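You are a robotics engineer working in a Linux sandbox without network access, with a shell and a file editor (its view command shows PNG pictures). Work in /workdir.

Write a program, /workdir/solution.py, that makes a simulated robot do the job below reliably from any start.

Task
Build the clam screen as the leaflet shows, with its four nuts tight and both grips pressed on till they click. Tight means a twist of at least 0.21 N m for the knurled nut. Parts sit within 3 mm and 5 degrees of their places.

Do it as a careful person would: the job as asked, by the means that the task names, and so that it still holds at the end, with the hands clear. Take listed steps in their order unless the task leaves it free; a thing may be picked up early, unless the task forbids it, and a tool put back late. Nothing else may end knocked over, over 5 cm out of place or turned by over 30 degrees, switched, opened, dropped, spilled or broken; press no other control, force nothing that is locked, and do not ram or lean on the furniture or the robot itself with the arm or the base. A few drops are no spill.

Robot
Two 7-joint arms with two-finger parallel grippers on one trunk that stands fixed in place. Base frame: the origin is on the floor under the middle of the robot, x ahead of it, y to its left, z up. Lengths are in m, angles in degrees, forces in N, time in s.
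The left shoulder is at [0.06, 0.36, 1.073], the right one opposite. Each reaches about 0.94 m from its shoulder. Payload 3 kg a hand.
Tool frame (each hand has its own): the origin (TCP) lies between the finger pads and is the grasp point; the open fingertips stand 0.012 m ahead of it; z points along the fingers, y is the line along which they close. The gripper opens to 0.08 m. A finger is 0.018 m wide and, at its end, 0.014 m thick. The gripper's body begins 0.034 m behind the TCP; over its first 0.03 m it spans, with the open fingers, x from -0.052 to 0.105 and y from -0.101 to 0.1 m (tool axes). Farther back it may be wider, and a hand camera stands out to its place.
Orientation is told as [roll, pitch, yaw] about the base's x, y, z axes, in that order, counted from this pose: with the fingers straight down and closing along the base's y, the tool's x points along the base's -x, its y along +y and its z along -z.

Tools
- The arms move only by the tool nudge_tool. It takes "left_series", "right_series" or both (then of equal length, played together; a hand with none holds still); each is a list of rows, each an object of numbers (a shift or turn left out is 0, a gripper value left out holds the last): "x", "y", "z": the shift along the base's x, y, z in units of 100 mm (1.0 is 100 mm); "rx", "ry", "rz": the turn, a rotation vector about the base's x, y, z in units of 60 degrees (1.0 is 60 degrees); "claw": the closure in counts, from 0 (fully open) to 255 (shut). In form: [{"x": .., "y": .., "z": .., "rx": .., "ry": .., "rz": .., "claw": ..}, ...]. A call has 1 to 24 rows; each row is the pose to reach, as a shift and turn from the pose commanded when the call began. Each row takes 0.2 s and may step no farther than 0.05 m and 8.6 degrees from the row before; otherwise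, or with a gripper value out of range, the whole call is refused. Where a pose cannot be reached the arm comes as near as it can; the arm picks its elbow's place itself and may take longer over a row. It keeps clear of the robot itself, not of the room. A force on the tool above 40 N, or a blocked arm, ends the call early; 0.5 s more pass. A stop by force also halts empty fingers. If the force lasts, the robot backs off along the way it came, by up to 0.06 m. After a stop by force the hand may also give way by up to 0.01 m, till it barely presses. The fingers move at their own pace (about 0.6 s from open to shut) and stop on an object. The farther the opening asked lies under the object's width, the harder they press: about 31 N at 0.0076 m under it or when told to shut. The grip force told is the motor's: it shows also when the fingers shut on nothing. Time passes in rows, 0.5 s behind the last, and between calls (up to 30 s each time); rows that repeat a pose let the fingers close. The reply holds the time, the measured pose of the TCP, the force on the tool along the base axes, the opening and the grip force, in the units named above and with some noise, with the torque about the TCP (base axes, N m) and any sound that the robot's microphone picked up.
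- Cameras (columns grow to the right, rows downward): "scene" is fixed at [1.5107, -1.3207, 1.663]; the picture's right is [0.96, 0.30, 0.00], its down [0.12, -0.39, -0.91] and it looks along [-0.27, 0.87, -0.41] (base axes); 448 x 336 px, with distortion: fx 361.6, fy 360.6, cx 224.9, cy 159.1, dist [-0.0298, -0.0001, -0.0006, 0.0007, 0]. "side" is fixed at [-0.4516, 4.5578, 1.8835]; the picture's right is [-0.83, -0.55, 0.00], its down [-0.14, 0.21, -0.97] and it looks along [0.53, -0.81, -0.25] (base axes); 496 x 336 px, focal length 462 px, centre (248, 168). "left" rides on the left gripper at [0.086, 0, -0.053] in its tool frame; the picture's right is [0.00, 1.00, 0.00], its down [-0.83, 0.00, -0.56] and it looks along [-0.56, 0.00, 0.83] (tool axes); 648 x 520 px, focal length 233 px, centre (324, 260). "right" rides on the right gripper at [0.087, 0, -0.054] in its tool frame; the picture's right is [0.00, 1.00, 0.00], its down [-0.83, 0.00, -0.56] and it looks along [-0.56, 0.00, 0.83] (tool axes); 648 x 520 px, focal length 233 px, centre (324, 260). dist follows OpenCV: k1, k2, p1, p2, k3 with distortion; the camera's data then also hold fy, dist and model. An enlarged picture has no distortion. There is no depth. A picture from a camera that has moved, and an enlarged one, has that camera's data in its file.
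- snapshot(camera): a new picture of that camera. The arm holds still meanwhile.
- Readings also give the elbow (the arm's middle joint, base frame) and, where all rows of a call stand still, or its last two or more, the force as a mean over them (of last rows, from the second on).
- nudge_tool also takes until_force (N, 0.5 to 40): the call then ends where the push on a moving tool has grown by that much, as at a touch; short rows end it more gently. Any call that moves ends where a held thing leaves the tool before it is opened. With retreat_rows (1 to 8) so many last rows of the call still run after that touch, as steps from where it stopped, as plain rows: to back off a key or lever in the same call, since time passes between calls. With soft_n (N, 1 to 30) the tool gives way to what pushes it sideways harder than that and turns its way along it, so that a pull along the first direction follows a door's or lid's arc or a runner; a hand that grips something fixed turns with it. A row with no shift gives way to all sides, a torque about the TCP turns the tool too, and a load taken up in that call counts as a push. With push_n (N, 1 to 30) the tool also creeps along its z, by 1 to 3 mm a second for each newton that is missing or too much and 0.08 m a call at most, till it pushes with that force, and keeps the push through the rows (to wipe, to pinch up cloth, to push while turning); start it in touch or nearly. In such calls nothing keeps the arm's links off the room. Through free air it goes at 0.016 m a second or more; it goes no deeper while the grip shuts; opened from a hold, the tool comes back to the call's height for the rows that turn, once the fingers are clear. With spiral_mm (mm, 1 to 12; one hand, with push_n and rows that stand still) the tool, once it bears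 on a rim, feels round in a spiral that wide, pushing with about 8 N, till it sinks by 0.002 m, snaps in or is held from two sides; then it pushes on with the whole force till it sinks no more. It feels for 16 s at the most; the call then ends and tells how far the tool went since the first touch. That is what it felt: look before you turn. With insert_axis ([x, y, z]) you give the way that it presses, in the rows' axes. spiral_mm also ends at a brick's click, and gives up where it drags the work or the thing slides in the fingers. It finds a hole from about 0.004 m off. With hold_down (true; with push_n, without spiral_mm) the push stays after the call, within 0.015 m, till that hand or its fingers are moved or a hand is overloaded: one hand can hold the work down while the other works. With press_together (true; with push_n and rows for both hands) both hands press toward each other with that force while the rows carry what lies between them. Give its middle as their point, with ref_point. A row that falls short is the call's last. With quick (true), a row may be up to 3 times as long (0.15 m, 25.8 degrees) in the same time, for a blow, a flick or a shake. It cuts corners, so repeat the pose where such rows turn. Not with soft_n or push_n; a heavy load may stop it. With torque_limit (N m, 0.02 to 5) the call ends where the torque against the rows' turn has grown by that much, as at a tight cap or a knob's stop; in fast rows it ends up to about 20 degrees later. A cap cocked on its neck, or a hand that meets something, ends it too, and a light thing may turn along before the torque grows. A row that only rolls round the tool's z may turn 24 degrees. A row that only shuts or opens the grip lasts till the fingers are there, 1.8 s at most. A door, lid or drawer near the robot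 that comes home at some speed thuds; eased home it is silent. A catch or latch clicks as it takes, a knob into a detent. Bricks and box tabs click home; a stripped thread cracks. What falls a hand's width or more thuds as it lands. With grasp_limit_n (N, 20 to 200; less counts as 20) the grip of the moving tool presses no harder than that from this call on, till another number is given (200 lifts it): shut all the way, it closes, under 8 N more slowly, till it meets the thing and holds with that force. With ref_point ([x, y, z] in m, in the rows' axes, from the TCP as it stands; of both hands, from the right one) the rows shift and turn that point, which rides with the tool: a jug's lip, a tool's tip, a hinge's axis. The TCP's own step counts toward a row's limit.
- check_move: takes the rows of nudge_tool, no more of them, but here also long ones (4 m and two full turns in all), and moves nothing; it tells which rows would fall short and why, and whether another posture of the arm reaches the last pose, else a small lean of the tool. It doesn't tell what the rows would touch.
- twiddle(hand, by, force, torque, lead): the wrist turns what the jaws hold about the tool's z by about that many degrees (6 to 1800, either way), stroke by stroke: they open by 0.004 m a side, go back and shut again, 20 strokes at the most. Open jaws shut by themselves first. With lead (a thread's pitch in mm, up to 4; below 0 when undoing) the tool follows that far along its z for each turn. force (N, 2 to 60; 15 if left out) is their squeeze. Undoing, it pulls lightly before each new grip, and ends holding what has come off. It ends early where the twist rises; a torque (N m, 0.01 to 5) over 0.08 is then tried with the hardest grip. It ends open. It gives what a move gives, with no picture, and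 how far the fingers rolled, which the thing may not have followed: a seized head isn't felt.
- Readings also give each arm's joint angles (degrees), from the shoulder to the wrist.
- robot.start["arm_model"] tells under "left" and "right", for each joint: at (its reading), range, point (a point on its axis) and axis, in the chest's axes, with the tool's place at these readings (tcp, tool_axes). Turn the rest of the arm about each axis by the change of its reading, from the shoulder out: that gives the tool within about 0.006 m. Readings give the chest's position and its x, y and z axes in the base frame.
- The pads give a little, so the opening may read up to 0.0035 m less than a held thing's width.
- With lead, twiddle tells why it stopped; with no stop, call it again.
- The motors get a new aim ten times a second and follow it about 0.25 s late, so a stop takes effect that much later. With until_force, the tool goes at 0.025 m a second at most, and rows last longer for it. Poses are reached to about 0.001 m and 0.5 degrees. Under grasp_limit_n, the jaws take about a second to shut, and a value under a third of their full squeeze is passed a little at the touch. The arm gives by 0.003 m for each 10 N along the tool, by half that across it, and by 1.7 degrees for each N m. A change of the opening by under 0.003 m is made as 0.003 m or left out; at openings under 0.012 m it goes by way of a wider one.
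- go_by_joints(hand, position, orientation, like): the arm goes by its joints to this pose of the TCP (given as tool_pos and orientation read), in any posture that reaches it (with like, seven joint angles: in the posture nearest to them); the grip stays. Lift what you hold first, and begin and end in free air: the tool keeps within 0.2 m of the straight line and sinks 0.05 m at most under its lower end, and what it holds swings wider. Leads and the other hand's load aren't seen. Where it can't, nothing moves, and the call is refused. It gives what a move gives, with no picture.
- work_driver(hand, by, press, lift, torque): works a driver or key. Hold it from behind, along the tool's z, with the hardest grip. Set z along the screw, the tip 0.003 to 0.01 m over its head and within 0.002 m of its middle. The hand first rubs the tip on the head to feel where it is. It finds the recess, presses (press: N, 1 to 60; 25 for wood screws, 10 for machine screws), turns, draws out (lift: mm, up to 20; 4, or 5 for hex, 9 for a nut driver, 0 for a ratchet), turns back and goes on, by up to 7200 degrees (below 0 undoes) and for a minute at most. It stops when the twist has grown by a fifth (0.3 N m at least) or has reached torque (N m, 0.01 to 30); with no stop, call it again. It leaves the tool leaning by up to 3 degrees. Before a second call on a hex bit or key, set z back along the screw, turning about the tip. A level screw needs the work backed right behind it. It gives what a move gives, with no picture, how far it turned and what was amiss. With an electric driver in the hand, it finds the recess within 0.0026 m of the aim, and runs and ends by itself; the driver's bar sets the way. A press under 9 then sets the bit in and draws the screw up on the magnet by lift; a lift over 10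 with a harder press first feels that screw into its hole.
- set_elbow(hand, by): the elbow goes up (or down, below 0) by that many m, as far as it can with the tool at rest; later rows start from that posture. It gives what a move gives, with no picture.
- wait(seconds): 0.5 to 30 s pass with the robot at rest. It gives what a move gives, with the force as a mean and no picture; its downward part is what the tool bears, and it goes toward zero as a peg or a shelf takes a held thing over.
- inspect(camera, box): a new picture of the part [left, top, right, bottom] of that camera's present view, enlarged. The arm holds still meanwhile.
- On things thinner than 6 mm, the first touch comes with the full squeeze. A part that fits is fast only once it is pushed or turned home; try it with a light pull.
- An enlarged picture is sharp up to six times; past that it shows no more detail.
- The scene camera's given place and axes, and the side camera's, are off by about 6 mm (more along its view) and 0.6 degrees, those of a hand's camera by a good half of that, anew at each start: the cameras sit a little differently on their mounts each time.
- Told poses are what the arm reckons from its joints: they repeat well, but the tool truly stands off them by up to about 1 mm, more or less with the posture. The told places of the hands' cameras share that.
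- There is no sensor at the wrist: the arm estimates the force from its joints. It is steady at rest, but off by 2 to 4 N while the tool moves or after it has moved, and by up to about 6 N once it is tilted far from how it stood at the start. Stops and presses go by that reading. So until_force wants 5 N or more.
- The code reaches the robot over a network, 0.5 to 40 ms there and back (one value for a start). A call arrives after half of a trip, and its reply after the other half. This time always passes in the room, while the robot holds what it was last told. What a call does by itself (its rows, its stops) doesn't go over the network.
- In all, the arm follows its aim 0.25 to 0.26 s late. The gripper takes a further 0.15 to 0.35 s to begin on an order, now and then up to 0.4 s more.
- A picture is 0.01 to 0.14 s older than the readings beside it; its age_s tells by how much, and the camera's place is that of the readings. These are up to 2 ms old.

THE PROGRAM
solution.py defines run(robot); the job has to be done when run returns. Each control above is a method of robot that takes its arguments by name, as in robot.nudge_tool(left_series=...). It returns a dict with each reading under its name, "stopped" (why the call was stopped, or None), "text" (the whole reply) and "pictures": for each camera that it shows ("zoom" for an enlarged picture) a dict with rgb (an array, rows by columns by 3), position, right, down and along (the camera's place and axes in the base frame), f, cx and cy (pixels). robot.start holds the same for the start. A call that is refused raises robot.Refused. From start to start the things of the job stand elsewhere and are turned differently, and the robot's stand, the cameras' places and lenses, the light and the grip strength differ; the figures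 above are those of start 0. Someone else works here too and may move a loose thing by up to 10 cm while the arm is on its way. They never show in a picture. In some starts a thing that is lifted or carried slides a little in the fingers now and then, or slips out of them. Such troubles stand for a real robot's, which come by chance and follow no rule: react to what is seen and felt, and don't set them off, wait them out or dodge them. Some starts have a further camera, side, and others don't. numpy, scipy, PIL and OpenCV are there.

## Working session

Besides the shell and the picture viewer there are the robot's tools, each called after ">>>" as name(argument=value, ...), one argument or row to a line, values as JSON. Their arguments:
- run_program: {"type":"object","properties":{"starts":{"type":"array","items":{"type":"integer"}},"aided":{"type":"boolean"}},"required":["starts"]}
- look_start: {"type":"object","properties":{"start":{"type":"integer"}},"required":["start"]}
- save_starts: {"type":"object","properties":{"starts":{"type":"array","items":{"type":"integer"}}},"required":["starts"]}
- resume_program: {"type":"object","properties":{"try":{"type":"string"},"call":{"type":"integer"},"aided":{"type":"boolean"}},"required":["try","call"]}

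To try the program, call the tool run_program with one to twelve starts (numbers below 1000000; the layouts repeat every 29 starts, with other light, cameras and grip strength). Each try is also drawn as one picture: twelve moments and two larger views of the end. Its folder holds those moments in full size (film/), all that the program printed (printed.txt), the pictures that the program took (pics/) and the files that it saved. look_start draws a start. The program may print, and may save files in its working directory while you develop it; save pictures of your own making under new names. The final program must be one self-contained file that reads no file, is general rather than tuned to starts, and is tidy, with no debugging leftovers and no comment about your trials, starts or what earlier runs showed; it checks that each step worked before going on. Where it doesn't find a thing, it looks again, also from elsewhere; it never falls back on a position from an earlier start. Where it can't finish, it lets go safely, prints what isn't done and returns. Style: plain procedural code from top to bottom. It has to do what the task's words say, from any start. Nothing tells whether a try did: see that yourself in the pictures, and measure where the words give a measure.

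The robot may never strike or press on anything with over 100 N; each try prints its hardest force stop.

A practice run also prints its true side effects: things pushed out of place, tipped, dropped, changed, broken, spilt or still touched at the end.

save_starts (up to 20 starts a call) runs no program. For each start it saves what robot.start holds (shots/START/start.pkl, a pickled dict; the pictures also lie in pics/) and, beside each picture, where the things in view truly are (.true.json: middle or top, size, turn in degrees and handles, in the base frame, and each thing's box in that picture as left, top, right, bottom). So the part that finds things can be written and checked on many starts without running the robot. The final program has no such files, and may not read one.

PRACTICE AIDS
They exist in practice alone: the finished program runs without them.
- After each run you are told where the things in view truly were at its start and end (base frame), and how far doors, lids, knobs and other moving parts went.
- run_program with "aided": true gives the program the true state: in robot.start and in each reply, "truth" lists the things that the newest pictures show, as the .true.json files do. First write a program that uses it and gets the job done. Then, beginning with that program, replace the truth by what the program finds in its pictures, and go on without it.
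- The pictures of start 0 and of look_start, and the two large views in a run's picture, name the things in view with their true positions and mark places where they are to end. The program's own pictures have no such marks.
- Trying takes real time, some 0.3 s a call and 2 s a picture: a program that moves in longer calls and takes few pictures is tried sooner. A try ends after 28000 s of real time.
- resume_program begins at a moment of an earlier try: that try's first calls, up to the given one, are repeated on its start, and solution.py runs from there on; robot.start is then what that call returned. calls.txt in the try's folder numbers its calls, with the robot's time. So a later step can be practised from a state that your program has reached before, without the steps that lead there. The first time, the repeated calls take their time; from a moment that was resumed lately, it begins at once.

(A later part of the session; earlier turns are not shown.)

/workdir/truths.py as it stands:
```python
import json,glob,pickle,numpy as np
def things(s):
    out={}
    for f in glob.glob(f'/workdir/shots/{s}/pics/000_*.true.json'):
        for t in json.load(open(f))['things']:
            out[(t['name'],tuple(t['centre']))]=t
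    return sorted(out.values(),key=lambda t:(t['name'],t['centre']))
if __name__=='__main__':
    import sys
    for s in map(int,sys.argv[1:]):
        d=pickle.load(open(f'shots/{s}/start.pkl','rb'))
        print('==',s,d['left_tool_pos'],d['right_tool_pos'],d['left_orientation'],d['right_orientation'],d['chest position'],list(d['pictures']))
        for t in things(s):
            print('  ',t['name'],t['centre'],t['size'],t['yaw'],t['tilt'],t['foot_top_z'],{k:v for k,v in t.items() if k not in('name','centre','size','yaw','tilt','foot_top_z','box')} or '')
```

```bash
cd /workdir && cat src/60_plan.py src/70_handle.py src/90_run.py dev.py e3.py mk.sh st.py
```

```text
# ---------------------------------------------------------------- room for the hands

def lattice(*spans, step):
    return np.stack(np.meshgrid(*[np.linspace(a, b, 1 + math.ceil((b - a) / step)) for a, b in spans]), -1).reshape(-1, 3)


def stamp(top, points):
    np.maximum.at(top, cell_of(points), points[:, 2])


def solid(part):
    points = lattice(*[(-size / 2, size / 2) for size in SIZE[part['kind']]], step=0.0016)
    if part['kind'] == 'nut':
        points = points[np.hypot(points[:, 0], points[:, 1]) < 0.0141]
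    if part['kind'] == 'frame':
        points = points[(np.abs(points[:, 0]) > 0.126) | (np.abs(points[:, 1]) > 0.073)]
        points = np.concatenate([points] + [lattice((u - r, u + r), (v - r, v + r), (z, z), step=0.0016)
                                            for u, v, r, z in STUDS + PEGS])
    return placed(part, points)


def heights(parts):
    top = S['ground'].copy()
    for part in parts:
        stamp(top, solid(part))
    return top


def things(but=None):
    return [part for part in S['loose'] if part is not but] + [S['frame']] + [on_frame(seat) for seat in S['built']]


def finger_points(width):
    return np.array([(x, sign * (width / 2 + t * thickness), z) for x in (-0.009, -0.003, 0.003, 0.009) for sign in (1, -1)
                     for z, thickness in ((0.012, 0.014), (0.002, 0.015), (-0.008, 0.018), (-0.02, 0.024), (-0.03, 0.028))
                     for t in (0, 0.25, 0.5, 0.75, 1)])


BODY = np.concatenate([
    lattice((-0.021, 0.021), (-0.101, 0.101), (-0.034, -0.034), step=0.008),
    lattice((-0.032, 0.032), (-0.103, 0.103), (-0.055, -0.055), step=0.008),
    lattice((0.08, 0.095), (-0.017, 0.017), (-0.048, -0.048), step=0.008),
    lattice((0.035, 0.105), (-0.017, 0.017), (-0.062, -0.062), step=0.008),
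    lattice((0.113, 0.113), (-0.017, 0.017), (-0.09, -0.076), step=0.008),
    lattice((-0.052, -0.03), (-0.03, 0.03), (-0.09, -0.043), step=0.008),
    [(*towards(a)[:2] * radius, z) for a in range(0, 360, 10) for radius, z in ((0.048, -0.11), (0.06, -0.15), (0.09, -0.2))]])


def room(top, poses, width):
    """Height by which the hand clears everything in each pose, less the margins wanted."""
    points, axes = np.array([p for p, _ in poses]), np.array([r for _, r in poses])
    least = []
    for shape, spread, margin in ((finger_points(width), 3, 0.0012), (BODY, 7, 0.005)):
        hand = points[:, None] + shape @ axes.transpose(0, 2, 1)
        least.append((hand[..., 2] - ndimage.maximum_filter(top, spread)[cell_of(hand)]).min(1) - margin)
    return np.minimum(*least)


def strain(hand, poses, top, width):
    """Cost of each pose: infinite where the hand doesn't fit or reach, small where it does with ease."""
    cost = np.full(len(poses), np.inf)
    free = np.flatnonzero(room(top, poses, width) > 0)
    if len(free):
        slack = postures(hand, [poses[i] for i in free])[1]
        cost[free] = np.where(slack > 1, (np.maximum(25 - slack, 0) / 12) ** 2, np.inf)
    return cost


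def reach_from(hand, points):
    return np.hypot(points[..., 0] - 0.06, points[..., 1] - 0.36 * SIDE[hand])


# ---------------------------------------------------------------- where the frame goes

def frame_points(places, local):
    """World points of the frame's local points, for each place (x, y, yaw)."""
    cos, sin = np.cos(np.radians(places[..., 2:])), np.sin(np.radians(places[..., 2:]))
    u, v = np.asarray(local).T[:2]
    return np.stack([places[..., :1] + cos * u - sin * v, places[..., 1:2] + sin * u + cos * v], -1)


def stretch(places):
    """The longest reach that building on the frame asks of an arm there."""
    studs = frame_points(places, STUDS)
    strips = reach_from('left', frame_points(places, [(u, v) for v in (-0.085, 0.085) for u in (-0.06, 0.06)]))
    bars = reach_from('right', frame_points(places, [(-0.099, 0), (0.099, 0)])) - 0.03
    return np.max([np.minimum(reach_from('left', studs), reach_from('right', studs)).max(-1),
                   strips.reshape(-1, 2, 2).min(-1).max(-1), bars.max(-1)], 0)


def plan_slide():
    """The best straight slide of the frame: its places along the way, or None if none helps."""
    start = np.r_[S['frame']['at'][:2], heading(S['frame']['axes'][:, 0])]
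    small = [part for part in S['loose'] if part['kind'] in ('nut', 'grip')]
    fixed = heights([part for part in S['loose'] if part['kind'] not in ('nut', 'grip')]) > TABLE + 0.001
    gap = ndimage.distance_transform_edt(~fixed) * CELL
    outline = lattice((-0.15, 0.15), (-0.097, 0.097), (0, 0), step=0.008)
    outline = outline[(np.abs(outline[:, 0]) > 0.149) | (np.abs(outline[:, 1]) > 0.096)]
    places = np.stack(np.meshgrid(np.arange(0.58, 0.9, 0.005), np.arange(-0.25, 0.2, 0.01), start[2] + np.arange(-100, 101, 2.5)),
                      -1).reshape(-1, 3)
    places = places[stretch(places) < min(stretch(start[None])[0] - 0.005, 0.83)]
    cells = cell_of(frame_points(places, outline))
    clear, inland = gap[cells].min(1), S['top'][cells].min(1)
    cost = (np.maximum(stretch(places), 0.745) + 0.02 * np.hypot(*(places - start)[:, :2].T)
            + 0.00005 * np.abs(places[:, 2] - start[2]) + 0.3 * np.maximum(0.025 - clear, 0) + 0.3 * np.maximum(0.012 - inland, 0))
    for part in small:
        cost += 0.002 * (np.linalg.norm(frame_points(places, outline[::3]) - part['at'][:2], axis=-1).min(1) < 0.04)
    cost[(clear < 0.008) | (inland <= 0)] = np.inf
    tight = min(gap[cell_of(frame_points(start, outline))].min() - 0.002, 0.008)
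    for i in np.argsort(cost)[:np.isfinite(cost).sum()]:
        way = np.linspace(start, places[i], 25)
        if gap[cell_of(frame_points(way, outline))].min() >= tight:
            return way
    return None


def hand_cloud(point, axes):
    arm = [(0, 0, -z) for z in (0.2, 0.25, 0.3)]
    return point + np.concatenate([BODY[::5], arm]) @ axes.T


def plan_drag(first, last):
    """Poses at which the two hands take a post each, and hold it at the end, to slide the frame between two places."""
    frames = [make_part('frame', *place[:2], 0.729, place[2]) for place in (first, last)]
    tops = [heights(S['loose'] + [frame] + [on_frame(seat, frame) for seat in S['built']]) for frame in frames]
    options = {}
    for hand in SIDE:
        options[hand] = []
        for u, v, _, tip in STUDS + PEGS:
            ends = [placed(frame, (u, v, tip - (0.008 if S['built'] or not v else 0.018))) for frame in frames]
            ahead = bearing(hand, ends[0])
            grips = [(tool(ahead + side * SIDE[hand], pitch), abs(pitch) / 100)
                     for side in range(0, 241, 30) for pitch in (-20, 0, 15, 30, 42)]
            cost = np.array([extra for _, extra in grips])
            for end, top in zip(ends, tops):
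                near = np.linalg.norm(GRID[..., :2] - end[:2], axis=-1) < 0.009
                cost += strain(hand, [(end, axes) for axes, _ in grips], np.where(near, TABLE, top), 0.024)
            options[hand] += [(cost[i], ends, grips[i][0]) for i in np.argsort(cost)[:8] if np.isfinite(cost[i])]
    best = None
    for left in options['left']:
        for right in options['right']:
            span = np.linalg.norm(left[1][0] - right[1][0])
            cost = left[0] + right[0] + 10 * max(0.27 - span, 0)
            if span > 0.15 and (best is None or cost < best[0]) and all(
                    left[1][i][1] > right[1][i][1] + 0.1 and
                    cdist(hand_cloud(left[1][i], left[2]), hand_cloud(right[1][i], right[2])).min() > 0.07 for i in (0, 1)):
                best = cost, dict(left=left[1:], right=right[1:])


# ---------------------------------------------------------------- how to hold a part

def make_hold(kind, along, side, pitch, roll, tip, opening, cost):
    """A way to hold a part: its place in the tool's frame, with the fingertips `tip` above its middle."""
    axes = tool(side, pitch, roll)
    rise = tip + 0.012 * math.cos(math.radians(pitch)) + 0.009 * abs(math.sin(math.radians(pitch)))
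    tcp = np.array([along, 0, 0]) + rise * tool(side, 0, roll)[:, 2] * -1
    width = SIZE[kind][0] if kind == 'grip' and side % 180 == 90 else SIZE[kind][1]
    return dict(kind=kind, at=-axes.T @ tcp, axes=axes.T, width=width, opening=width + opening,
                cost=cost + (0.014 - opening) * 100)


def holds_for(kind, building):
    """The ways to hold a part for building it in, or for only moving it."""
    if kind == 'nut':
        rows = [(0, side, pitch, 0, -0.0065, abs(pitch) / 60) for side in range(0, 360, 15)
                for pitch in ((0,) if building else (-15, 0, 20, 35, 45))]
    elif kind == 'grip' and building:
        rows = [(-0.011, 0, pitch, 0, -0.009, abs(pitch - 42) / 20) for pitch in (34, 42)]
        rows += [(-0.011, 180, -25, 0, -0.009, 1)]
    elif kind == 'grip':
        rows = [(0, side, pitch, roll, -0.008, abs(pitch) / 60 + abs(roll) / 20 + (side % 180 > 0))
                for side in (0, 90, 180, 270) for pitch in (-20, 0, 20, 35, 45) for roll in ((0,) if side % 180 else (-18, 0, 18))]
    elif kind == 'bar':
        rows = [(along, side, pitch, roll, tip, abs(pitch) / 20 + abs(roll) / 15 + abs(along) * 40 + (tip + 0.006) * 200)
                for along in (-0.015, 0, 0.015) for side in (0, 180) for pitch in (-12, 0, 15)
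                for roll in (-23, -18, -10, 0, 10, 18, 23) for tip in (-0.006, -0.004)]
    else:
        tip = -0.006 if kind == 'blue' else -0.003
        rows = [(along * (1 - side / 90), side, pitch, 0, tip, abs(pitch) / 25 + cost) for side in (0, 180)
                for along, cost in ((0.0825, 0.8), (0.066, 0.3), (0.05, 0), (0.0165, 2), (-0.0165, 3), (-0.05, 4))
                for pitch in (-22, -15, -8, 0, 10, 20, 30, 40)]
    return [make_hold(kind, *row[:5], opening, row[5]) for row in rows for opening in (0.014, 0.007)]


def tool_pose(part, hold):
    axes = part['axes'] @ hold['axes'].T
    return part['at'] - axes @ hold['at'], axes


def carried(hand):
    point, axes = pose(hand)
    return dict(S['hold'][hand], at=point + axes @ S['hold'][hand]['at'], axes=axes @ S['hold'][hand]['axes'])


def ways_to_take(hand, part, building):
    """The holds with which the hand gets at the part where it lies, each with its whole cost, best first."""
    top = heights(things(but=part))
    holds = holds_for(part['kind'], building)
    ways = []
    for opening in set(hold['opening'] for hold in holds):
        some = [hold for hold in holds if hold['opening'] == opening]
        cost = strain(hand, [tool_pose(part, hold) for hold in some], top, opening)
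        ways += [dict(hold, cost=hold['cost'] + c) for hold, c in zip(some, cost) if np.isfinite(c)]
    return sorted(ways, key=lambda hold: hold['cost'])


def best_way(hand, holds, goals, top):
    """The cheapest (cost, hold, goal) that sets a part down at one of the goals."""
    pairs = [(hold, goal) for hold in holds for goal in goals]
    if not pairs:
        return np.inf, None, None
    poses = [tool_pose(dict(goal, at=goal['at'] + UP * 0.003), hold) for hold, goal in pairs]
    cost = strain(hand, poses, top, holds[0]['width'] + 0.006) + [hold['cost'] + goal.get('cost', 0) for hold, goal in pairs]
    return cost.min(), *pairs[cost.argmin()]


def free_spots(part, user, keep_out):
    """Places on the table for a small part, handy for the arm that will build it in, best first."""
    taken = (heights(things(but=part)) > TABLE + 0.001) | keep_out
    gap = ndimage.distance_transform_edt(~taken) * CELL - SIZE[part['kind']][0] / 2
    inland = S['top'] - SIZE[part['kind']][0] / 2
    reach = reach_from(user, GRID)
    cost = (100 * np.maximum(0.035 - gap, 0) + 50 * np.maximum(0.03 - inland, 0) + 30 * np.maximum(reach - 0.72, 0)
            + 10 * np.maximum(0.56 - reach, 0) + 2 * np.linalg.norm(GRID[..., :2] - part['at'][:2], axis=-1))
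    cost[(gap < 0.008) | (inland < 0.008) | (reach > 0.78)] = np.inf
    spots = []
    while len(spots) < 14 and np.isfinite(cost.min()):
        cell = np.unravel_index(cost.argmin(), cost.shape)
        spots.append((GRID[cell], cost[cell]))
        cost[np.linalg.norm(GRID - GRID[cell], axis=-1) < 0.05] = np.inf
    turns = [(yaw, 0) for yaw in range(0, 360, 45)] if part['kind'] == 'nut' else [
        (yaw, min(abs(yaw), 100) / 50) for yaw in (0, 30, -30, 60, -60, 90, -90, 135, -135, 180)]
    return [dict(make_part(part['kind'], *spot[:2], TABLE + SIZE[part['kind']][2] / 2, bearing(user, spot) + yaw), cost=c + extra)
            for spot, c in spots for yaw, extra in turns]


# ---------------------------------------------------------------- getting about

def home(hand):
    return np.array([0.45, 0.42 * SIDE[hand], 1.05]), tool(90 * SIDE[hand])


def load_points(hand):
    """Points of the hand and of what it holds, in the tool's frame."""
    shapes = [BODY[::3], finger_points(0.08)]
    if S['hold'][hand]:
        length, width, height = SIZE[S['hold'][hand]['kind']]
        box = lattice((-length / 2, length / 2), (-width / 2, width / 2), (-height / 2, height / 2), step=0.03)
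        shapes.append(placed(S['hold'][hand], box))
    return np.concatenate(shapes)


def route(hand, stations, step):
    poses, start = [], S['aim'][hand]
    for station in stations:
        if np.linalg.norm(station[0] - start[0]) > 1e-4 or not np.allclose(station[1], start[1], atol=1e-3):
            poses += path(hand, start, station, step)
            start = station
    return poses + [stations[-1]]


def travel(hand, point, axes, width=None):
    """Rises clear of the work, crosses over, drawing the arm in where it must, and comes down to the pose."""
    for other in SIDE:
        if other != hand and np.linalg.norm(point - home(hand)[0]) > 0.001:
            park(other)
    shape = load_points(hand)
    tall = ndimage.maximum_filter(S['ground'], 15) > 0.9
    safe = 0.812 if any(seat['kind'] == 'grip' for seat in S['built']) else 0.79
    ends = [S['aim'][hand], (np.array(point, float), axes)]
    near_by = np.linalg.norm(ends[0][0] - ends[1][0]) < 0.15 and np.allclose(ends[0][1], ends[1][1], atol=0.2)
    for pull in (0, 0.05, 0.1, 0.15, 0.2):
        inward = [towards(bearing(hand, p)) * (0 if near_by else np.clip(reach_from(hand, p) - 0.76 + 2 * pull, 0, 0.1 + pull))
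                  for p, _ in ends]
        gates = [(p - shift, r) for (p, r), shift in zip(ends, inward)]
        swept = np.array([p + shape @ r.T for p, r in path(hand, *gates, 0.02)])
        if not tall[cell_of(swept)].any():
            break
    level = safe + max(-(shape @ r.T)[:, 2].min() for _, r in path(hand, *gates, 1) + ends)
    stations = [(at_height(p, max(p[2], level)), r) for p, r in (ends[0], *gates, ends[1])] + ends[1:]
    stopped = play({hand: route(hand, stations, 0.03 if S['hold'][hand] else 0.045)}, width)['stopped']
    if stopped:
        raise Trouble(stopped)


def park(hand):
    if np.linalg.norm(S['aim'][hand][0] - home(hand)[0]) > 0.01:
        travel(hand, *home(hand))
        if np.abs(postures(hand, [home(hand)])[0][0] - reading(hand, 'joint angles')).max() > 25:
            repose(hand, *home(hand))


def survey_views(shift=0.):
    views = []
    for hand in sorted(SIDE, key=lambda hand: -np.linalg.norm(S['aim'][hand][0] - home(hand)[0])):
        for y in (0., 0.34):
            travel(hand, (0.63 + shift, (y + shift) * SIDE[hand], 1.03 - shift / 2), tool(0, 28), 0.08)
            views.append(look(hand))
    return views


def calibrate(hand, marks):
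    """Finds how the hand's camera sits on its mount from the holes of the nuts, seen from all round."""
    sign = SIDE[hand]
    plans = []
    for mark in sorted(marks, key=lambda mark: np.linalg.norm(marks - mark, axis=1).sum()):
        poses = []
        for side, pitch, roll, pixel in ((20, 42, 0, (324, 280)), (20, 0, 0, (324, 110)), (60, 0, 25, (450, 260)),
                                         (100, 0, -25, (200, 260)), (130, 30, 0, (324, 130)), (180, -25, 0, (324, 280)),
                                         (180, 0, 0, (324, 110)), (240, 0, 0, (324, 280))):
            axes = tool(bearing(hand, mark) + side * sign, pitch, roll * sign)
            point = eye_pose(mark, axes, 0.1, pixel)[0]
            ray = eye_pose(mark, axes, 1.1, pixel)[0] - point
            poses.append((point + ray * max(0.06, (0.84 - point[2]) / ray[2]), axes))
        plans.append([p for p, slack in zip(poses, postures(hand, poses)[1]) if slack > 5 and p[0][0] < 0.82])
    sights = []
    for point, axes in max(plans, key=len):
        travel(hand, point, axes)
        view = look(hand)
        for i, mark in enumerate(marks):
            if in_sight(view, mark + lattice((-0.02, 0.02), (-0.02, 0.02), (0, 0), step=0.02)[None]).all():
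                found = hole_at(view, mark, 0.014)
                if found is not None and np.linalg.norm(found - view['eye']) < 0.35:
                    sights.append((view, i, project(view, found), np.linalg.norm(found - view['eye']) / view['f']))

    def misses(x):
        places = marks + np.c_[x[7:].reshape(-1, 2), np.zeros(len(marks))]
        seen = [(project(mounted(view, x), places[i]) - pixel) * scale / 0.0003 for view, i, pixel, scale in sights]
        return np.concatenate(seen + [x / np.r_[0.004, 0.004, 0.008, [0.01] * 3, 0.002, [0.02] * (len(x) - 7)]])

    result = least_squares(misses, np.zeros(7 + 2 * len(marks)), loss='soft_l1', x_scale=1e-3)
    doubt = np.sqrt(np.diag(np.linalg.inv(result.jac.T @ result.jac)))
    e = np.hypot(*result.fun[:2 * len(sights)].reshape(-1, 2).T) * 0.3  #D
    note('cal', hand, [len(p) for p in plans], len(sights), (result.x[:3] * 1000).round(1), np.degrees(result.x[3:6]).round(2), 'dz %.1f' % (result.x[6] * 1000), 'res %.2f %.2f' % (np.median(e), e.max()), 'sd', (doubt[:7] * 1000).round(1))  #D
    S['mount'][hand], S['sag'][hand] = result.x[:6], result.x[6]
    S['aim'][hand] = pose(hand)


# ---------------------------------------------------------------- taking and setting down

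def two_views(hand, point, axes):
    """Pictures from beside and from straight above a grasp, where the hand then stays."""
    above = point + UP * 0.085
    aside = unit(at_height(axes[:, 1], 0)) * 0.07
    views = []
    for spot in (min(above + aside, above - aside, key=lambda p: reach_from(hand, p)), above):
        travel(hand, spot, axes, 0.08)
        views.append(look(hand))
    return views


def refit(views, part):
    if part['kind'] == 'grip':
        return fit_grip(views, part, 0.006)
    if part['kind'] != 'nut':
        return fit(views, part, 0.007, (0.02, 5))
    nut = fit(views, part, 0.006, (0.003, 0.1))
    if abs(nut['at'][2] - 0.729) < 0.004:
        nut['at'][2] = 0.729
    hole = hole_at(views[-1], nut['at'] + UP * 0.009, 0.003)
    return dict(nut, seen=0.) if hole is None else dict(nut, at=hole - UP * 0.009)


def apart(one, other):
    """How far two places of a part differ, at its ends."""
    ends = np.array([[1, 0, 0], [-1, 0, 0]]) * SIZE[one['kind']][0] / 2 * (one['kind'] != 'nut')
    return np.linalg.norm(placed(one, ends) - placed(other, ends), axis=1).max()


def take(hand, part, hold):
    """Looks closely at a loose part, grips it and checks the grip."""
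    found = refit(two_views(hand, *tool_pose(part, hold)), part)
    note('take', hand, brief(part), '->', brief(found), 'hold', hold['at'], hold['opening'], hold['cost'])  #D
    if found['seen'] < 0.45:
        raise Trouble('a %s is not where it was seen' % part['kind'])
    moved = apart(found, part)
    part.update(found)
    if moved > 0.012:
        return False
    point, axes = tool_pose(part, hold)
    move(hand, point + UP * 0.03, axes, hold['opening'], step=0.015)
    move(hand, point, step=0.005, until_force=9)
    S['loose'] = [other for other in S['loose'] if other is not part]
    S['hold'][hand] = hold
    width = set_jaws(hand, 0)
    show(hand, 'gripped')  #D
    if abs(width + 0.001 - hold['width']) > 0.004:
        raise Trouble('the fingers missed a %s' % part['kind'])
    return True


def check_hold(hand):
    if abs(reading(hand, 'gripper_width') + 0.001 - S['hold'][hand]['width']) > 0.004:
        raise Trouble('a %s slipped from the fingers' % S['hold'][hand]['kind'])


def let_go(hand, play_room):
    set_jaws(hand, S['hold'][hand]['width'] + play_room)
    S['hold'][hand] = None
    move(hand, S['aim'][hand][0] + UP * 0.04, step=0.02)


def set_down(hand, goal):
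    """Carries what the hand holds to a place on the table and leaves it there."""
    point, axes = tool_pose(goal, S['hold'][hand])
    travel(hand, point + UP * 0.035, axes)
    check_hold(hand)
    advance(hand, point + UP * 0.0005, step=0.004, until_force=7)
    show(hand, 'set')  #D
    S['loose'].append({key: carried(hand)[key] for key in ('kind', 'at', 'axes')})
    let_go(hand, 0.012)


def shift_part(part, users, keep_out):
    """Moves a small part to a free spot, handy for the first of the arms `users` that this can be done for."""
    top = heights(things(but=part))
    for user in users:
        goals = free_spots(part, user, keep_out)
        plans = [(*best_way(hand, ways_to_take(hand, part, False)[:30:3], goals, top), hand) for hand in SIDE
                 if reach_from(hand, part['at']) < 0.89]
        cost, hold, goal, hand = min(plans, key=lambda plan: plan[0], default=(np.inf,) * 4)
        if np.isfinite(cost):
            note('shift', user, cost, brief(goal))  #D
            if take(hand, part, hold):
                set_down(hand, goal)
            return
    raise Trouble('a %s cannot be moved' % part['kind'])


def drag_frame(first, last, grips):
    """Takes a post of the frame in each hand and slides it from one place to the other."""
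    for hand in SIDE:
        park(hand)
    starts = {hand: (ends[0], axes) for hand, (ends, axes) in grips.items()}
    together({hand: (point + UP * 0.1, axes) for hand, (point, axes) in starts.items()}, 0.04, 0.08)
    frame = fit([look(hand) for hand in SIDE], S['frame'], 0.006, rims=frame_rims())
    note('drag', brief(S['frame']), brief(frame), last)  #D
    if frame['seen'] < 0.35 or apart(frame, S['frame']) > 0.006:
        raise Trouble('the frame is not where it was seen')
    posts = {hand: (point - S['frame']['at']) @ S['frame']['axes'] for hand, (point, _) in starts.items()}
    first = np.r_[frame['at'][:2], first[2] + wrap(heading(frame['axes'][:, 0]) - first[2])]

    def poses_at(place, rise):
        frame = make_part('frame', *place[:2], 0.729 + rise, place[2])
        return {hand: (placed(frame, posts[hand]), starts[hand][1]) for hand in SIDE}

    together(poses_at(first, 0.04), 0.015, 0.026)
    together(poses_at(first, 0), 0.005, until_force=10)
    play({hand: [S['aim'][hand]] * 4 for hand in SIDE}, 0)
    for hand in SIDE: show(hand, 'post')  #D
    if not all(0.002 < reading(hand, 'gripper_width') < 0.011 for hand in SIDE):
        raise Trouble('the fingers missed a post of the frame')
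    count = 3 + int((np.hypot(*(last - first)[:2]) + 0.003 * abs(last[2] - first[2])) / 0.009)
    way = [poses_at(first, 0.004)] * 2 + [poses_at(place, 0.004) for place in np.linspace(first, last, count)]
    way += [poses_at(last, 0.002), poses_at(last, 0)]
    stopped = play({hand: [poses[hand] for poses in way] for hand in SIDE})['stopped']
    for hand in SIDE: show(hand, 'dragged')  #D
    if stopped:
        raise Trouble(stopped)
    play({hand: [S['aim'][hand]] * 4 for hand in SIDE}, 0.026)
    together(poses_at(last, 0.1), 0.03)
    S['frame'] = make_part('frame', *last[:2], 0.729, last[2])
    S['frame'] = fit([look(hand) for hand in SIDE], S['frame'], 0.008, rims=frame_rims())
    note('dragged', brief(S['frame']))  #D
    together({hand: home(hand) for hand in SIDE}, 0.045)


def together(goals, step, width=None, **options):
    series = {hand: path(hand, S['aim'][hand], goal, step) for hand, goal in goals.items()}
    count = max(map(len, series.values())) + 1
    stopped = play({hand: poses + poses[-1:] * (count - len(poses)) for hand, poses in series.items()}, width, **options)['stopped']
    if stopped:
        raise Trouble(stopped)


def bring_frame():
    """Slides the frame to where the arms can work on it, having moved the small parts out of its way."""
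    for _ in range(12):
        start = np.r_[S['frame']['at'][:2], heading(S['frame']['axes'][:, 0])]
        way = plan_slide() if stretch(start[None])[0] > 0.775 else None
        if way is None:
            return
        swept = np.any([footprint(make_part('frame', *place[:2], 0, place[2]), 0.012) for place in way], 0)
        small = [part for part in S['loose'] if part['kind'] in ('nut', 'grip')]
        in_way = [part for part in small if (footprint(part, 0) & swept).any()]
        if in_way:
            in_way.sort(key=lambda part: -part['at'][1])
            part = next((part for part in in_way if any(ways_to_take(hand, part, False) for hand in SIDE)), in_way[0])
            same = [other['at'][1] for other in small if other['kind'] == part['kind']]
            users = ['left', 'right'] if part['at'][1] > np.median(same) else ['right', 'left']
            shift_part(part, users, ndimage.binary_dilation(swept, iterations=3))
            continue
        for last in way[:3:-4]:
            grips = abs(last[2] - start[2]) < 50 and plan_drag(start, last)
            if grips:
                drag_frame(start, last, grips)
                break
        else:
            raise Trouble('the hands cannot get at the frame')


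# ---------------------------------------------------------------- the job

def get_ready(robot):
    """Raises the hands, calibrates their cameras and takes stock of the table."""
    S.update(robot=robot, reading=robot.start, usual={}, built=[], loose=[], ground=np.full(GRID.shape[:2], TABLE),
             mount={hand: np.zeros(6) for hand in SIDE}, sag=dict.fromkeys(SIDE, 0.), hold=dict.fromkeys(SIDE))
    S['aim'] = {hand: pose(hand) for hand in SIDE}
    together({hand: home(hand) for hand in SIDE}, 0.045, 0.08)
    views = survey_views()
    for view in views[::2]:
        learn_table(view)
    S['top'] = table_top(views)
    marks = []
    for nut in find_nuts(views, S['top'] > 0):
        if nut['seen'] > 0.3 and all(np.linalg.norm(at_height(nut['at'], 0.738) - mark) > 0.02 for mark in marks):
            marks.append(at_height(nut['at'], 0.738))
    for hand in reversed(SIDE):
        calibrate(hand, np.array(marks))
    views = [mounted(view) for view in views]
    S['top'] = table_top(views)
    take_stock(views)


import pickle,sys,traceback
_LOGF=open('log.txt','w'); _VIEWS=[]
np.set_printoptions(precision=4,suppress=True,linewidth=200)
def note(*a):
    _LOGF.write('[%d %.0fs] '%(len(_VIEWS),S['reading']['time_s'])+' '.join('%.4g'%x if isinstance(x,float) else str(x) for x in a)+'\n'); _LOGF.flush()
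def extra(r):
    std=('time_s','left_','right_','chest','left joints','right joints','truth')
    return ' | '.join(l for l in r['text'].split('\n') if not l.startswith(std))
def show(h,tag=''):
    r=S['reading']; d=(pose(h)[0]-S['aim'][h][0])*1000
    note(tag,h[0],pose(h)[0],'off',d.round(1),'F',r[h+'_contact_force'],'T',r[h+'_wrist_torque'],'w',r[h+'_gripper_width'],r[h+'_grasp_force'],r['stopped'] or '',extra(r))
def brief(p):
    return '%s %s y%.2f t%.1f%s'%(p['kind'],p['at'],heading(p['axes'][:,0]),np.degrees(np.arcsin(p['axes'][2,0])),' seen %.2f miss %.2f'%(p['seen'],p['miss']) if 'seen' in p else '')+(' other %.2f'%p['other'] if 'other' in p else '')
def keep(v):
    _VIEWS.append({k:x for k,x in v.items() if k!='layers'})
def dump(name='state'):
    pickle.dump({k:v for k,v in S.items() if k!='robot'},open(name+'.pkl','wb'))
def dump_views():
    for v in _VIEWS:
        if 'rgb' in v: v['png']=cv2.imencode('.png',v.pop('rgb'),[cv2.IMWRITE_PNG_COMPRESSION,1])[1]
    pickle.dump(_VIEWS,open('views.pkl','wb'))
def checkpoint(name):
    act('wait',seconds=0.5); note('CHECKPOINT',name,S['reading']['time_s']); dump(name)
def restore(robot,path):
    S.update(pickle.load(open(path,'rb'))); S['robot']=robot
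    if 'arm_model' not in robot.start: note('no arm model in start')
def guarded(f):
    def run(robot):
        try: f(robot)
        except Exception: note(traceback.format_exc()); print(traceback.format_exc()[-600:])
        finally: dump(); dump_views()
    return run
@guarded
def run(robot):
    get_ready(robot)
    for p in [S['frame']]+S['loose']: note(brief(p))
    bring_frame()
    checkpoint('frame')
#!/bin/bash
cd /workdir; cat src/*.py dev.py "$@" > solution.py; python3 -m py_compile solution.py
import pickle,glob,numpy as np,cv2,os
from ds import grid
def lib():
    g={}
    exec(''.join(open(f).read() for f in sorted(glob.glob('/workdir/src/*.py'))),g); return g
def state(run):
    return pickle.load(open(glob.glob(f'/workdir/runs/{run}*/state.pkl')[0],'rb'))
def rect(g,v,origin,ex,ey,nx,ny,res,tick=0.005):
    a=(np.arange(nx)-nx/2+.5)*res;b=(np.arange(ny)-ny/2+.5)*res
    P=np.array(origin)+a[None,:,None]*np.array(ex)-b[:,None,None]*np.array(ey)
    im=g['sample'](v,v['rgb'],P).copy()
    im=np.clip(255*(im/255.)**0.8,0,255).astype(np.uint8)
    for i in range(-100,101):
        for j in range(-100,101):
            x=int(nx/2+i*tick/res);y=int(ny/2-j*tick/res)
            if 0<=x<nx and 0<=y<ny: im[y,x]=(0,255,0);
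            if i==0 and j==0: cv2.drawMarker(im,(x,y),(255,0,0),cv2.MARKER_CROSS,9)
    return im
def views(run):
    V=pickle.load(open(glob.glob(f'/workdir/runs/{run}*/views.pkl')[0],'rb'))
    class L(list):
        def __getitem__(s,i):
            if isinstance(i,slice): return [s[k] for k in range(*i.indices(len(s)))]
            v=list.__getitem__(s,i);return dict(v,rgb=cv2.imdecode(v['png'],1),layers={})
    return L(V)
```

```bash
cd /workdir && cat runs/010_start2/log.txt | cut -c1-260; tail -5 runs/010_start2/calls.txt | cut -c1-200; ls runs/010_start2 runs/010_start2/film; python3 truths.py 2
```

```text
[10 36s] cal right [6, 6, 5, 5] 17 [-0.8 -2.4  5.2] [-0.11  0.21  0.1 ] dz -0.6 res 0.23 0.66 sd [0.3 0.5 0.3 2.3 1.2 1.3 0.3]
[17 61s] cal left [7, 6, 6, 7] 20 [ 0.2 -1.2  0.8] [-0.13 -0.11  0.06] dz 1.3 res 0.27 0.75 sd [0.3 0.3 0.2 1.5 1.2 1.1 0.2]
[17 61s] frame [ 0.7752 -0.0005  0.7289] y91.74 t-0.1 seen 0.70 miss 1.59
[17 61s] blue [0.742  0.3211 0.7393] y8.63 t0.1 seen 0.87 miss 0.98
[17 61s] blue [0.7456 0.4474 0.7265] y2.25 t0.4 seen 0.85 miss 0.98
[17 61s] red [0.7503 0.2677 0.7342] y8.58 t0.2 seen 0.90 miss 0.84
[17 61s] red [0.7341 0.3752 0.7334] y8.60 t0.3 seen 0.89 miss 1.00
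[17 61s] bar [ 0.6493 -0.2877  0.7409] y84.34 t-0.2 seen 0.68 miss 1.55
[17 61s] bar [ 0.8196 -0.3043  0.7403] y84.29 t-0.2 seen 0.68 miss 1.59
[17 61s] bar [ 0.6918 -0.292   0.7402] y84.50 t-0.3 seen 0.68 miss 1.61
[17 61s] bar [ 0.777  -0.2999  0.7407] y84.32 t-0.1 seen 0.68 miss 1.56
[17 61s] bar [ 0.7344 -0.2952  0.7412] y84.35 t-1.0 seen 0.68 miss 1.66
[17 61s] bar [ 0.9061 -0.3132  0.74  ] y84.44 t-0.1 seen 0.68 miss 1.60
[17 61s] bar [ 0.8623 -0.3088  0.7398] y84.39 t-0.4 seen 0.67 miss 1.54
[17 61s] nut [ 0.5712 -0.1956  0.7318] y0.00 t-0.0 seen 0.73 miss 1.45
[17 61s] nut [0.6345 0.1131 0.7303] y0.00 t0.0 seen 0.67 miss 1.71
[17 61s] nut [ 0.645  -0.1018  0.7296] y0.00 t-0.0 seen 0.65 miss 1.94
[17 61s] nut [ 0.6421 -0.0334  0.7298] y-0.00 t0.0 seen 0.64 miss 1.83
[17 61s] grip [0.6039 0.0301 0.7295] y152.74 t-0.0 seen 0.57 miss 2.04 other 2.46
[17 61s] grip [ 0.5898 -0.1038  0.7315] y93.27 t-0.0 seen 0.52 miss 2.03 other 2.32
[17 61s] shift left 0.7817 nut [0.634 0.504 0.729] y14.08 t0.0
[19 79s] take left nut [0.6345 0.1131 0.7303] y0.00 t0.0 seen 0.67 miss 1.71 -> nut [0.6338 0.1134 0.729 ] y-0.00 t-0.0 seen 0.92 miss 1.08 hold [0.     0.     0.0055] 0.042 0
[19 84s] gripped l [0.6336 0.1135 0.7342] off [-0.2  0.1 -0.3] F [-0.2, 0.5, 2.0] T [-0.24, 0.05, 0.14] w 0.0274 42.1  
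[19 91s] set l [0.6347 0.5039 0.7348] off [ 0.7 -0.1 -0.2] F [-0.1, 1.2, 1.3] T [-0.21, 0.01, -0.01] w 0.0274 42  
[19 94s] shift left 1.011 grip [0.712  0.524  0.7325] y14.12 t0.0
[21 102s] take left grip [0.6039 0.0301 0.7295] y152.74 t-0.0 seen 0.57 miss 2.04 other 2.46 -> grip [0.6062 0.0297 0.7314] y153.78 t0.1 seen 0.68 miss 1.71 other 1.98 hold [0.    0.    0.004] 0.039 0
[21 108s] gripped l [0.6065 0.0296 0.735 ] off [ 0.3 -0.1 -0.4] F [-0.3, 1.5, 1.4] T [-0.31, -0.02, 0.12] w 0.0224 41.6  
[21 116s] set l [0.7126 0.5239 0.7366] off [ 0.6 -0.1 -0.4] F [-0.1, -0.1, 0.6] T [-0.02, -0.09, -0.04] w 0.0224 42  
[21 119s] shift left 1.059 nut [0.562 0.214 0.729] y-16.22 t0.0
[23 126s] take left nut [ 0.6421 -0.0334  0.7298] y-0.00 t0.0 seen 0.64 miss 1.83 -> nut [ 0.6412 -0.0332  0.729 ] y-0.00 t-0.0 seen 0.96 miss 0.97 hold [0.     0.     0.0055] 0.042 0
[23 132s] gripped l [ 0.6412 -0.0329  0.7345] off [-0.   0.3  0. ] F [-1.4, 1.7, 1.0] T [-0.24, -0.14, 0.15] w 0.0269 42  
[23 138s] set l [0.5621 0.2143 0.7345] off [ 0.1  0.3 -0.5] F [0.9, 1.7, -1.3] T [-0.27, 0.05, 0.13] w 0.0269 41.6  
[23 141s] shift right 0.655 nut [ 0.616 -0.428  0.729] y-6.97 t0.0
[25 151s] take right nut [ 0.645  -0.1018  0.7296] y0.00 t-0.0 seen 0.65 miss 1.94 -> nut [ 0.6421 -0.1016  0.729 ] y0.00 t-0.0 seen 0.90 miss 1.12 hold [0.     0.     0.0055] 0.042 0
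[25 156s] gripped r [ 0.6419 -0.101   0.7342] off [-0.2  0.6 -0.3] F [-1.0, 1.3, 2.2] T [-0.3, -0.1, 0.05] w 0.0266 42  
[25 163s] set r [ 0.616  -0.4277  0.7348] off [-0.   0.3 -0.2] F [-0.1, 1.3, 2.7] T [-0.25, -0.01, 0.05] w 0.0266 42.1  
[25 166s] shift right 0.7297 grip [ 0.692  -0.454   0.7325] y-8.46 t0.0
[27 172s] take right grip [ 0.5898 -0.1038  0.7315] y93.27 t-0.0 seen 0.52 miss 2.03 other 2.32 -> grip [ 0.5905 -0.1052  0.7348] y93.47 t-0.6 seen 0.77 miss 1.27 other 2.23 hold [0.    0.    0.004] 0.039 0
[27 178s] gripped r [ 0.5904 -0.1045  0.7389] off [-0.1  0.6  0.1] F [-0.1, 0.9, 0.4] T [-0.04, -0.06, 0.02] w 0.0227 41.9  
[27 185s] set r [ 0.6927 -0.4539  0.7389] off [0.7 0.1 1.9] F [-1.4, 1.0, 5.5] T [-0.16, 0.05, -0.07] w 0.0227 42.3  
[29 199s] drag frame [ 0.7752 -0.0005  0.7289] y91.74 t-0.1 seen 0.70 miss 1.59 frame [0.7768 0.0012 0.7279] y91.73 t0.4 seen 0.85 miss 1.15 [ 0.66    0.     91.7361]
[29 205s] post l [0.6884 0.1337 0.7612] off [ 0.7  0.2 -0.2] F [0.3, 2.4, 0.2] T [-0.23, -0.08, 0.11] w 0.0056 42.2  
[29 205s] post r [ 0.6953 -0.1365  0.7616] off [-0.6 -0.1  0.8] F [-1.5, -0.8, 1.7] T [-0.24, -0.18, 0.03] w 0.0056 42.1  
[29 210s] dragged l [0.5714 0.1326 0.7615] off [0.4 0.3 0.1] F [-3.6, 1.2, 0.5] T [-0.06, -0.49, -0.02] w 0.0056 41.7  
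[29 210s] dragged r [ 0.5791 -0.1377  0.7623] off [-0.  -0.1  1.5] F [-1.0, 1.1, -2.8] T [-0.47, -0.13, 0.14] w 0.0056 42.3  
[31 213s] dragged frame [0.6608 0.0008 0.7282] y91.84 t0.4 seen 0.80 miss 1.30
[31 217s] CHECKPOINT frame 217.3
107 212.8 s nudge_tool
108 212.8 s snapshot
109 212.8 s snapshot
110 216.3 s nudge_tool
111 217.3 s wait
runs/010_start2:
calls.txt
film
film.png
frame.pkl
log.txt
pics
printed.txt
solution.py
state.pkl
views.pkl

runs/010_start2/film:
00_0s.png
01_13s.png
02_32s.png
03_47s.png
04_76s.png
05_89s.png
06_108s.png
07_125s.png
08_147s.png
09_166s.png
10_199s.png
11_217s.png
== 2 [0.6391, 0.2653, 1.0557] [0.5279, -0.221, 1.0429] [0.0, -0.1, 0.0] [0.0, 0.1, 0.0] [-0.0, -0.0, 1.0728] ['scene', 'right', 'left', 'side']
   clamp strip [0.731, 0.373, 0.736] [0.296, 0.022, 0.009] 9.0 0 [0.732, 0.741] 
   clamp strip [0.747, 0.266, 0.736] [0.296, 0.022, 0.009] 9.0 0 [0.732, 0.741] 
   hand grip [0.591, -0.104, 0.732] [0.025, 0.025, 0.06] 93.0 88 [0.718, 0.745] 
   hand grip [0.604, 0.03, 0.732] [0.025, 0.025, 0.06] 154.0 88 [0.718, 0.745] 
   knurled nut [0.572, -0.195, 0.729] [0.028, 0.028, 0.018] 60.0 0 [0.72, 0.738] 
   knurled nut [0.639, -0.034, 0.729] [0.028, 0.028, 0.018] 101.0 0 [0.72, 0.738] 
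   notched strip [0.739, 0.32, 0.74] [0.296, 0.022, 0.016] 9.0 0 [0.732, 0.748] 
   notched strip [0.743, 0.445, 0.728] [0.296, 0.022, 0.016] 2.0 0 [0.72, 0.736] 
   screen bar [0.651, -0.288, 0.738] [0.012, 0.012, 0.192] -6.0 90 [0.731, 0.745] 
   screen bar [0.693, -0.292, 0.738] [0.012, 0.012, 0.192] -6.0 90 [0.731, 0.745] 
   screen bar [0.736, -0.296, 0.738] [0.012, 0.012, 0.192] -6.0 90 [0.731, 0.745] 
   screen bar [0.779, -0.3, 0.738] [0.012, 0.012, 0.192] -6.0 90 [0.731, 0.745] 
   screen bar [0.822, -0.304, 0.738] [0.012, 0.012, 0.192] -6.0 90 [0.731, 0.745] 
   screen bar [0.865, -0.308, 0.738] [0.012, 0.012, 0.192] -6.0 90 [0.731, 0.745] 
   screen bar [0.909, -0.313, 0.738] [0.012, 0.012, 0.192] 174.0 90 [0.731, 0.745] 
   screen frame [0.776, 0.0, 0.749] [0.3, 0.194, 0.059] 92.0 0 [0.72, 0.779] 
```

View /workdir/runs/010_start2/film.png

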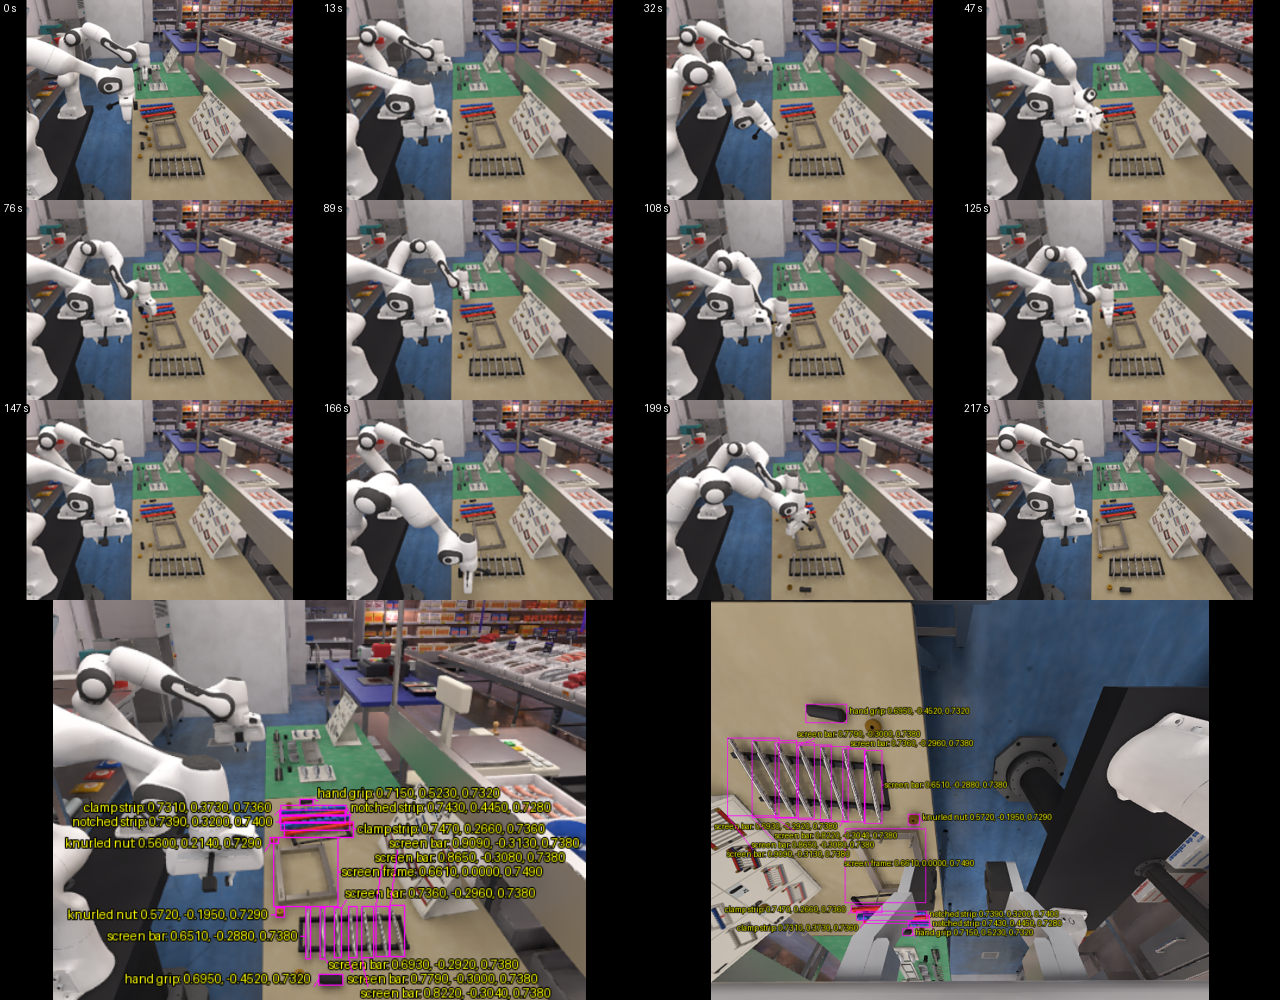

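```bash
cd /workdir && ls; ls v | head -50; cat ds.py | head -60; cat t11.py
```

```text
__pycache__
base.py
cal0.py
dev.py
ds.py
e1.py
e2.py
e3.py
kin.py
mk.sh
mont.py
pics
quiet.py
runs
shots
solution.py
src
st.py
start0
t1.py
t10.py
t11.py
t2.py
t3.py
t4.py
t5.py
t6.py
t7.py
t8.py
t9.py
truths.py
v
a.png
b.png
mount0.pkl
mount1.pkl
mount15.pkl
mount16.pkl
mount17.pkl
mount21.pkl
mount22.pkl
mount25.pkl
mount27.pkl
mount28.pkl
mount3.pkl
mount4.pkl
mount5.pkl
mount6.pkl
mount7.pkl
mount8.pkl
mount9.pkl
import glob,pickle,numpy as np,cv2
from PIL import Image
RUNS={int(f.split('start')[1].split('/')[0]):f for f in sorted(glob.glob('/workdir/runs/00[78]_start*/log.pkl'))}
def load(s): return {(h,t):dict(p,q=q,tool=tp,hand=h) for h,t,p,q,tp in pickle.load(open(RUNS[s],'rb'))}
def grid(ims,cols,out='/workdir/v/a.png',scale=1.0):
    ims=[np.dstack([i]*3) if i.ndim==2 else i for i in ims]
    ims=[np.clip(i,0,255).astype(np.uint8) for i in ims]
    h=max(i.shape[0] for i in ims);w=max(i.shape[1] for i in ims)
    rows=(len(ims)+cols-1)//cols;W=np.zeros((rows*h,cols*w,3),np.uint8)
    for k,i in enumerate(ims): W[k//cols*h:k//cols*h+i.shape[0],k%cols*w:k%cols*w+i.shape[1]]=i
    if scale!=1: W=cv2.resize(W,None,fx=scale,fy=scale,interpolation=cv2.INTER_AREA if scale<1 else cv2.INTER_CUBIC)
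    Image.fromarray(W).save(out)
from t10 import *
S=g['S']
class R: start=pickle.load(open('/workdir/shots/0/start.pkl','rb'))
def stock(s):
    S.clear();S.update(robot=R,built=[],mount={h:np.zeros(6) for h in g['SIDE']},sag={h:0 for h in g['SIDE']},usual={})
    V=cviews(s);S['top']=g['table_top'](V);g['take_stock'](V);return V
def pic(way=None):
    top=g['heights'](g['things']());im=np.dstack([np.clip((top-0.715)*6000,0,255)*(S['top']>0)]*3)
    if way is not None:
        P=g['frame_points'](way[-1],g['lattice']((-.15,.15),(-.097,.097),(0,0),step=0.01));im[g['cell_of'](P)]=(255,0,0)
    return im[::-1,::-1]
if __name__=='__main__':
  ims=[]
  for s in map(int,sys.argv[1:]):
    stock(s);t0=time.time();o='';way0=None
    for k in range(3):
        F=S['frame'];st=g['stretch'](np.r_[F['at'][:2],g['heading'](F['axes'][:,0])][None])[0];o+=' %.3f'%st
        if st<0.77: break
        way=g['plan_slide']()
        if way is None: o+=' none';break
        o+=' -> '+str(way[-1].round(3));way0=way
        S['frame']=g['make_part']('frame',*way[-1][:2],0.729,way[-1][2])
    print(s,'%.1fs'%(time.time()-t0),''.join(p['kind'][0] for p in S['loose']),o);ims.append(pic())
  grid(ims,3,scale=0.7)
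```

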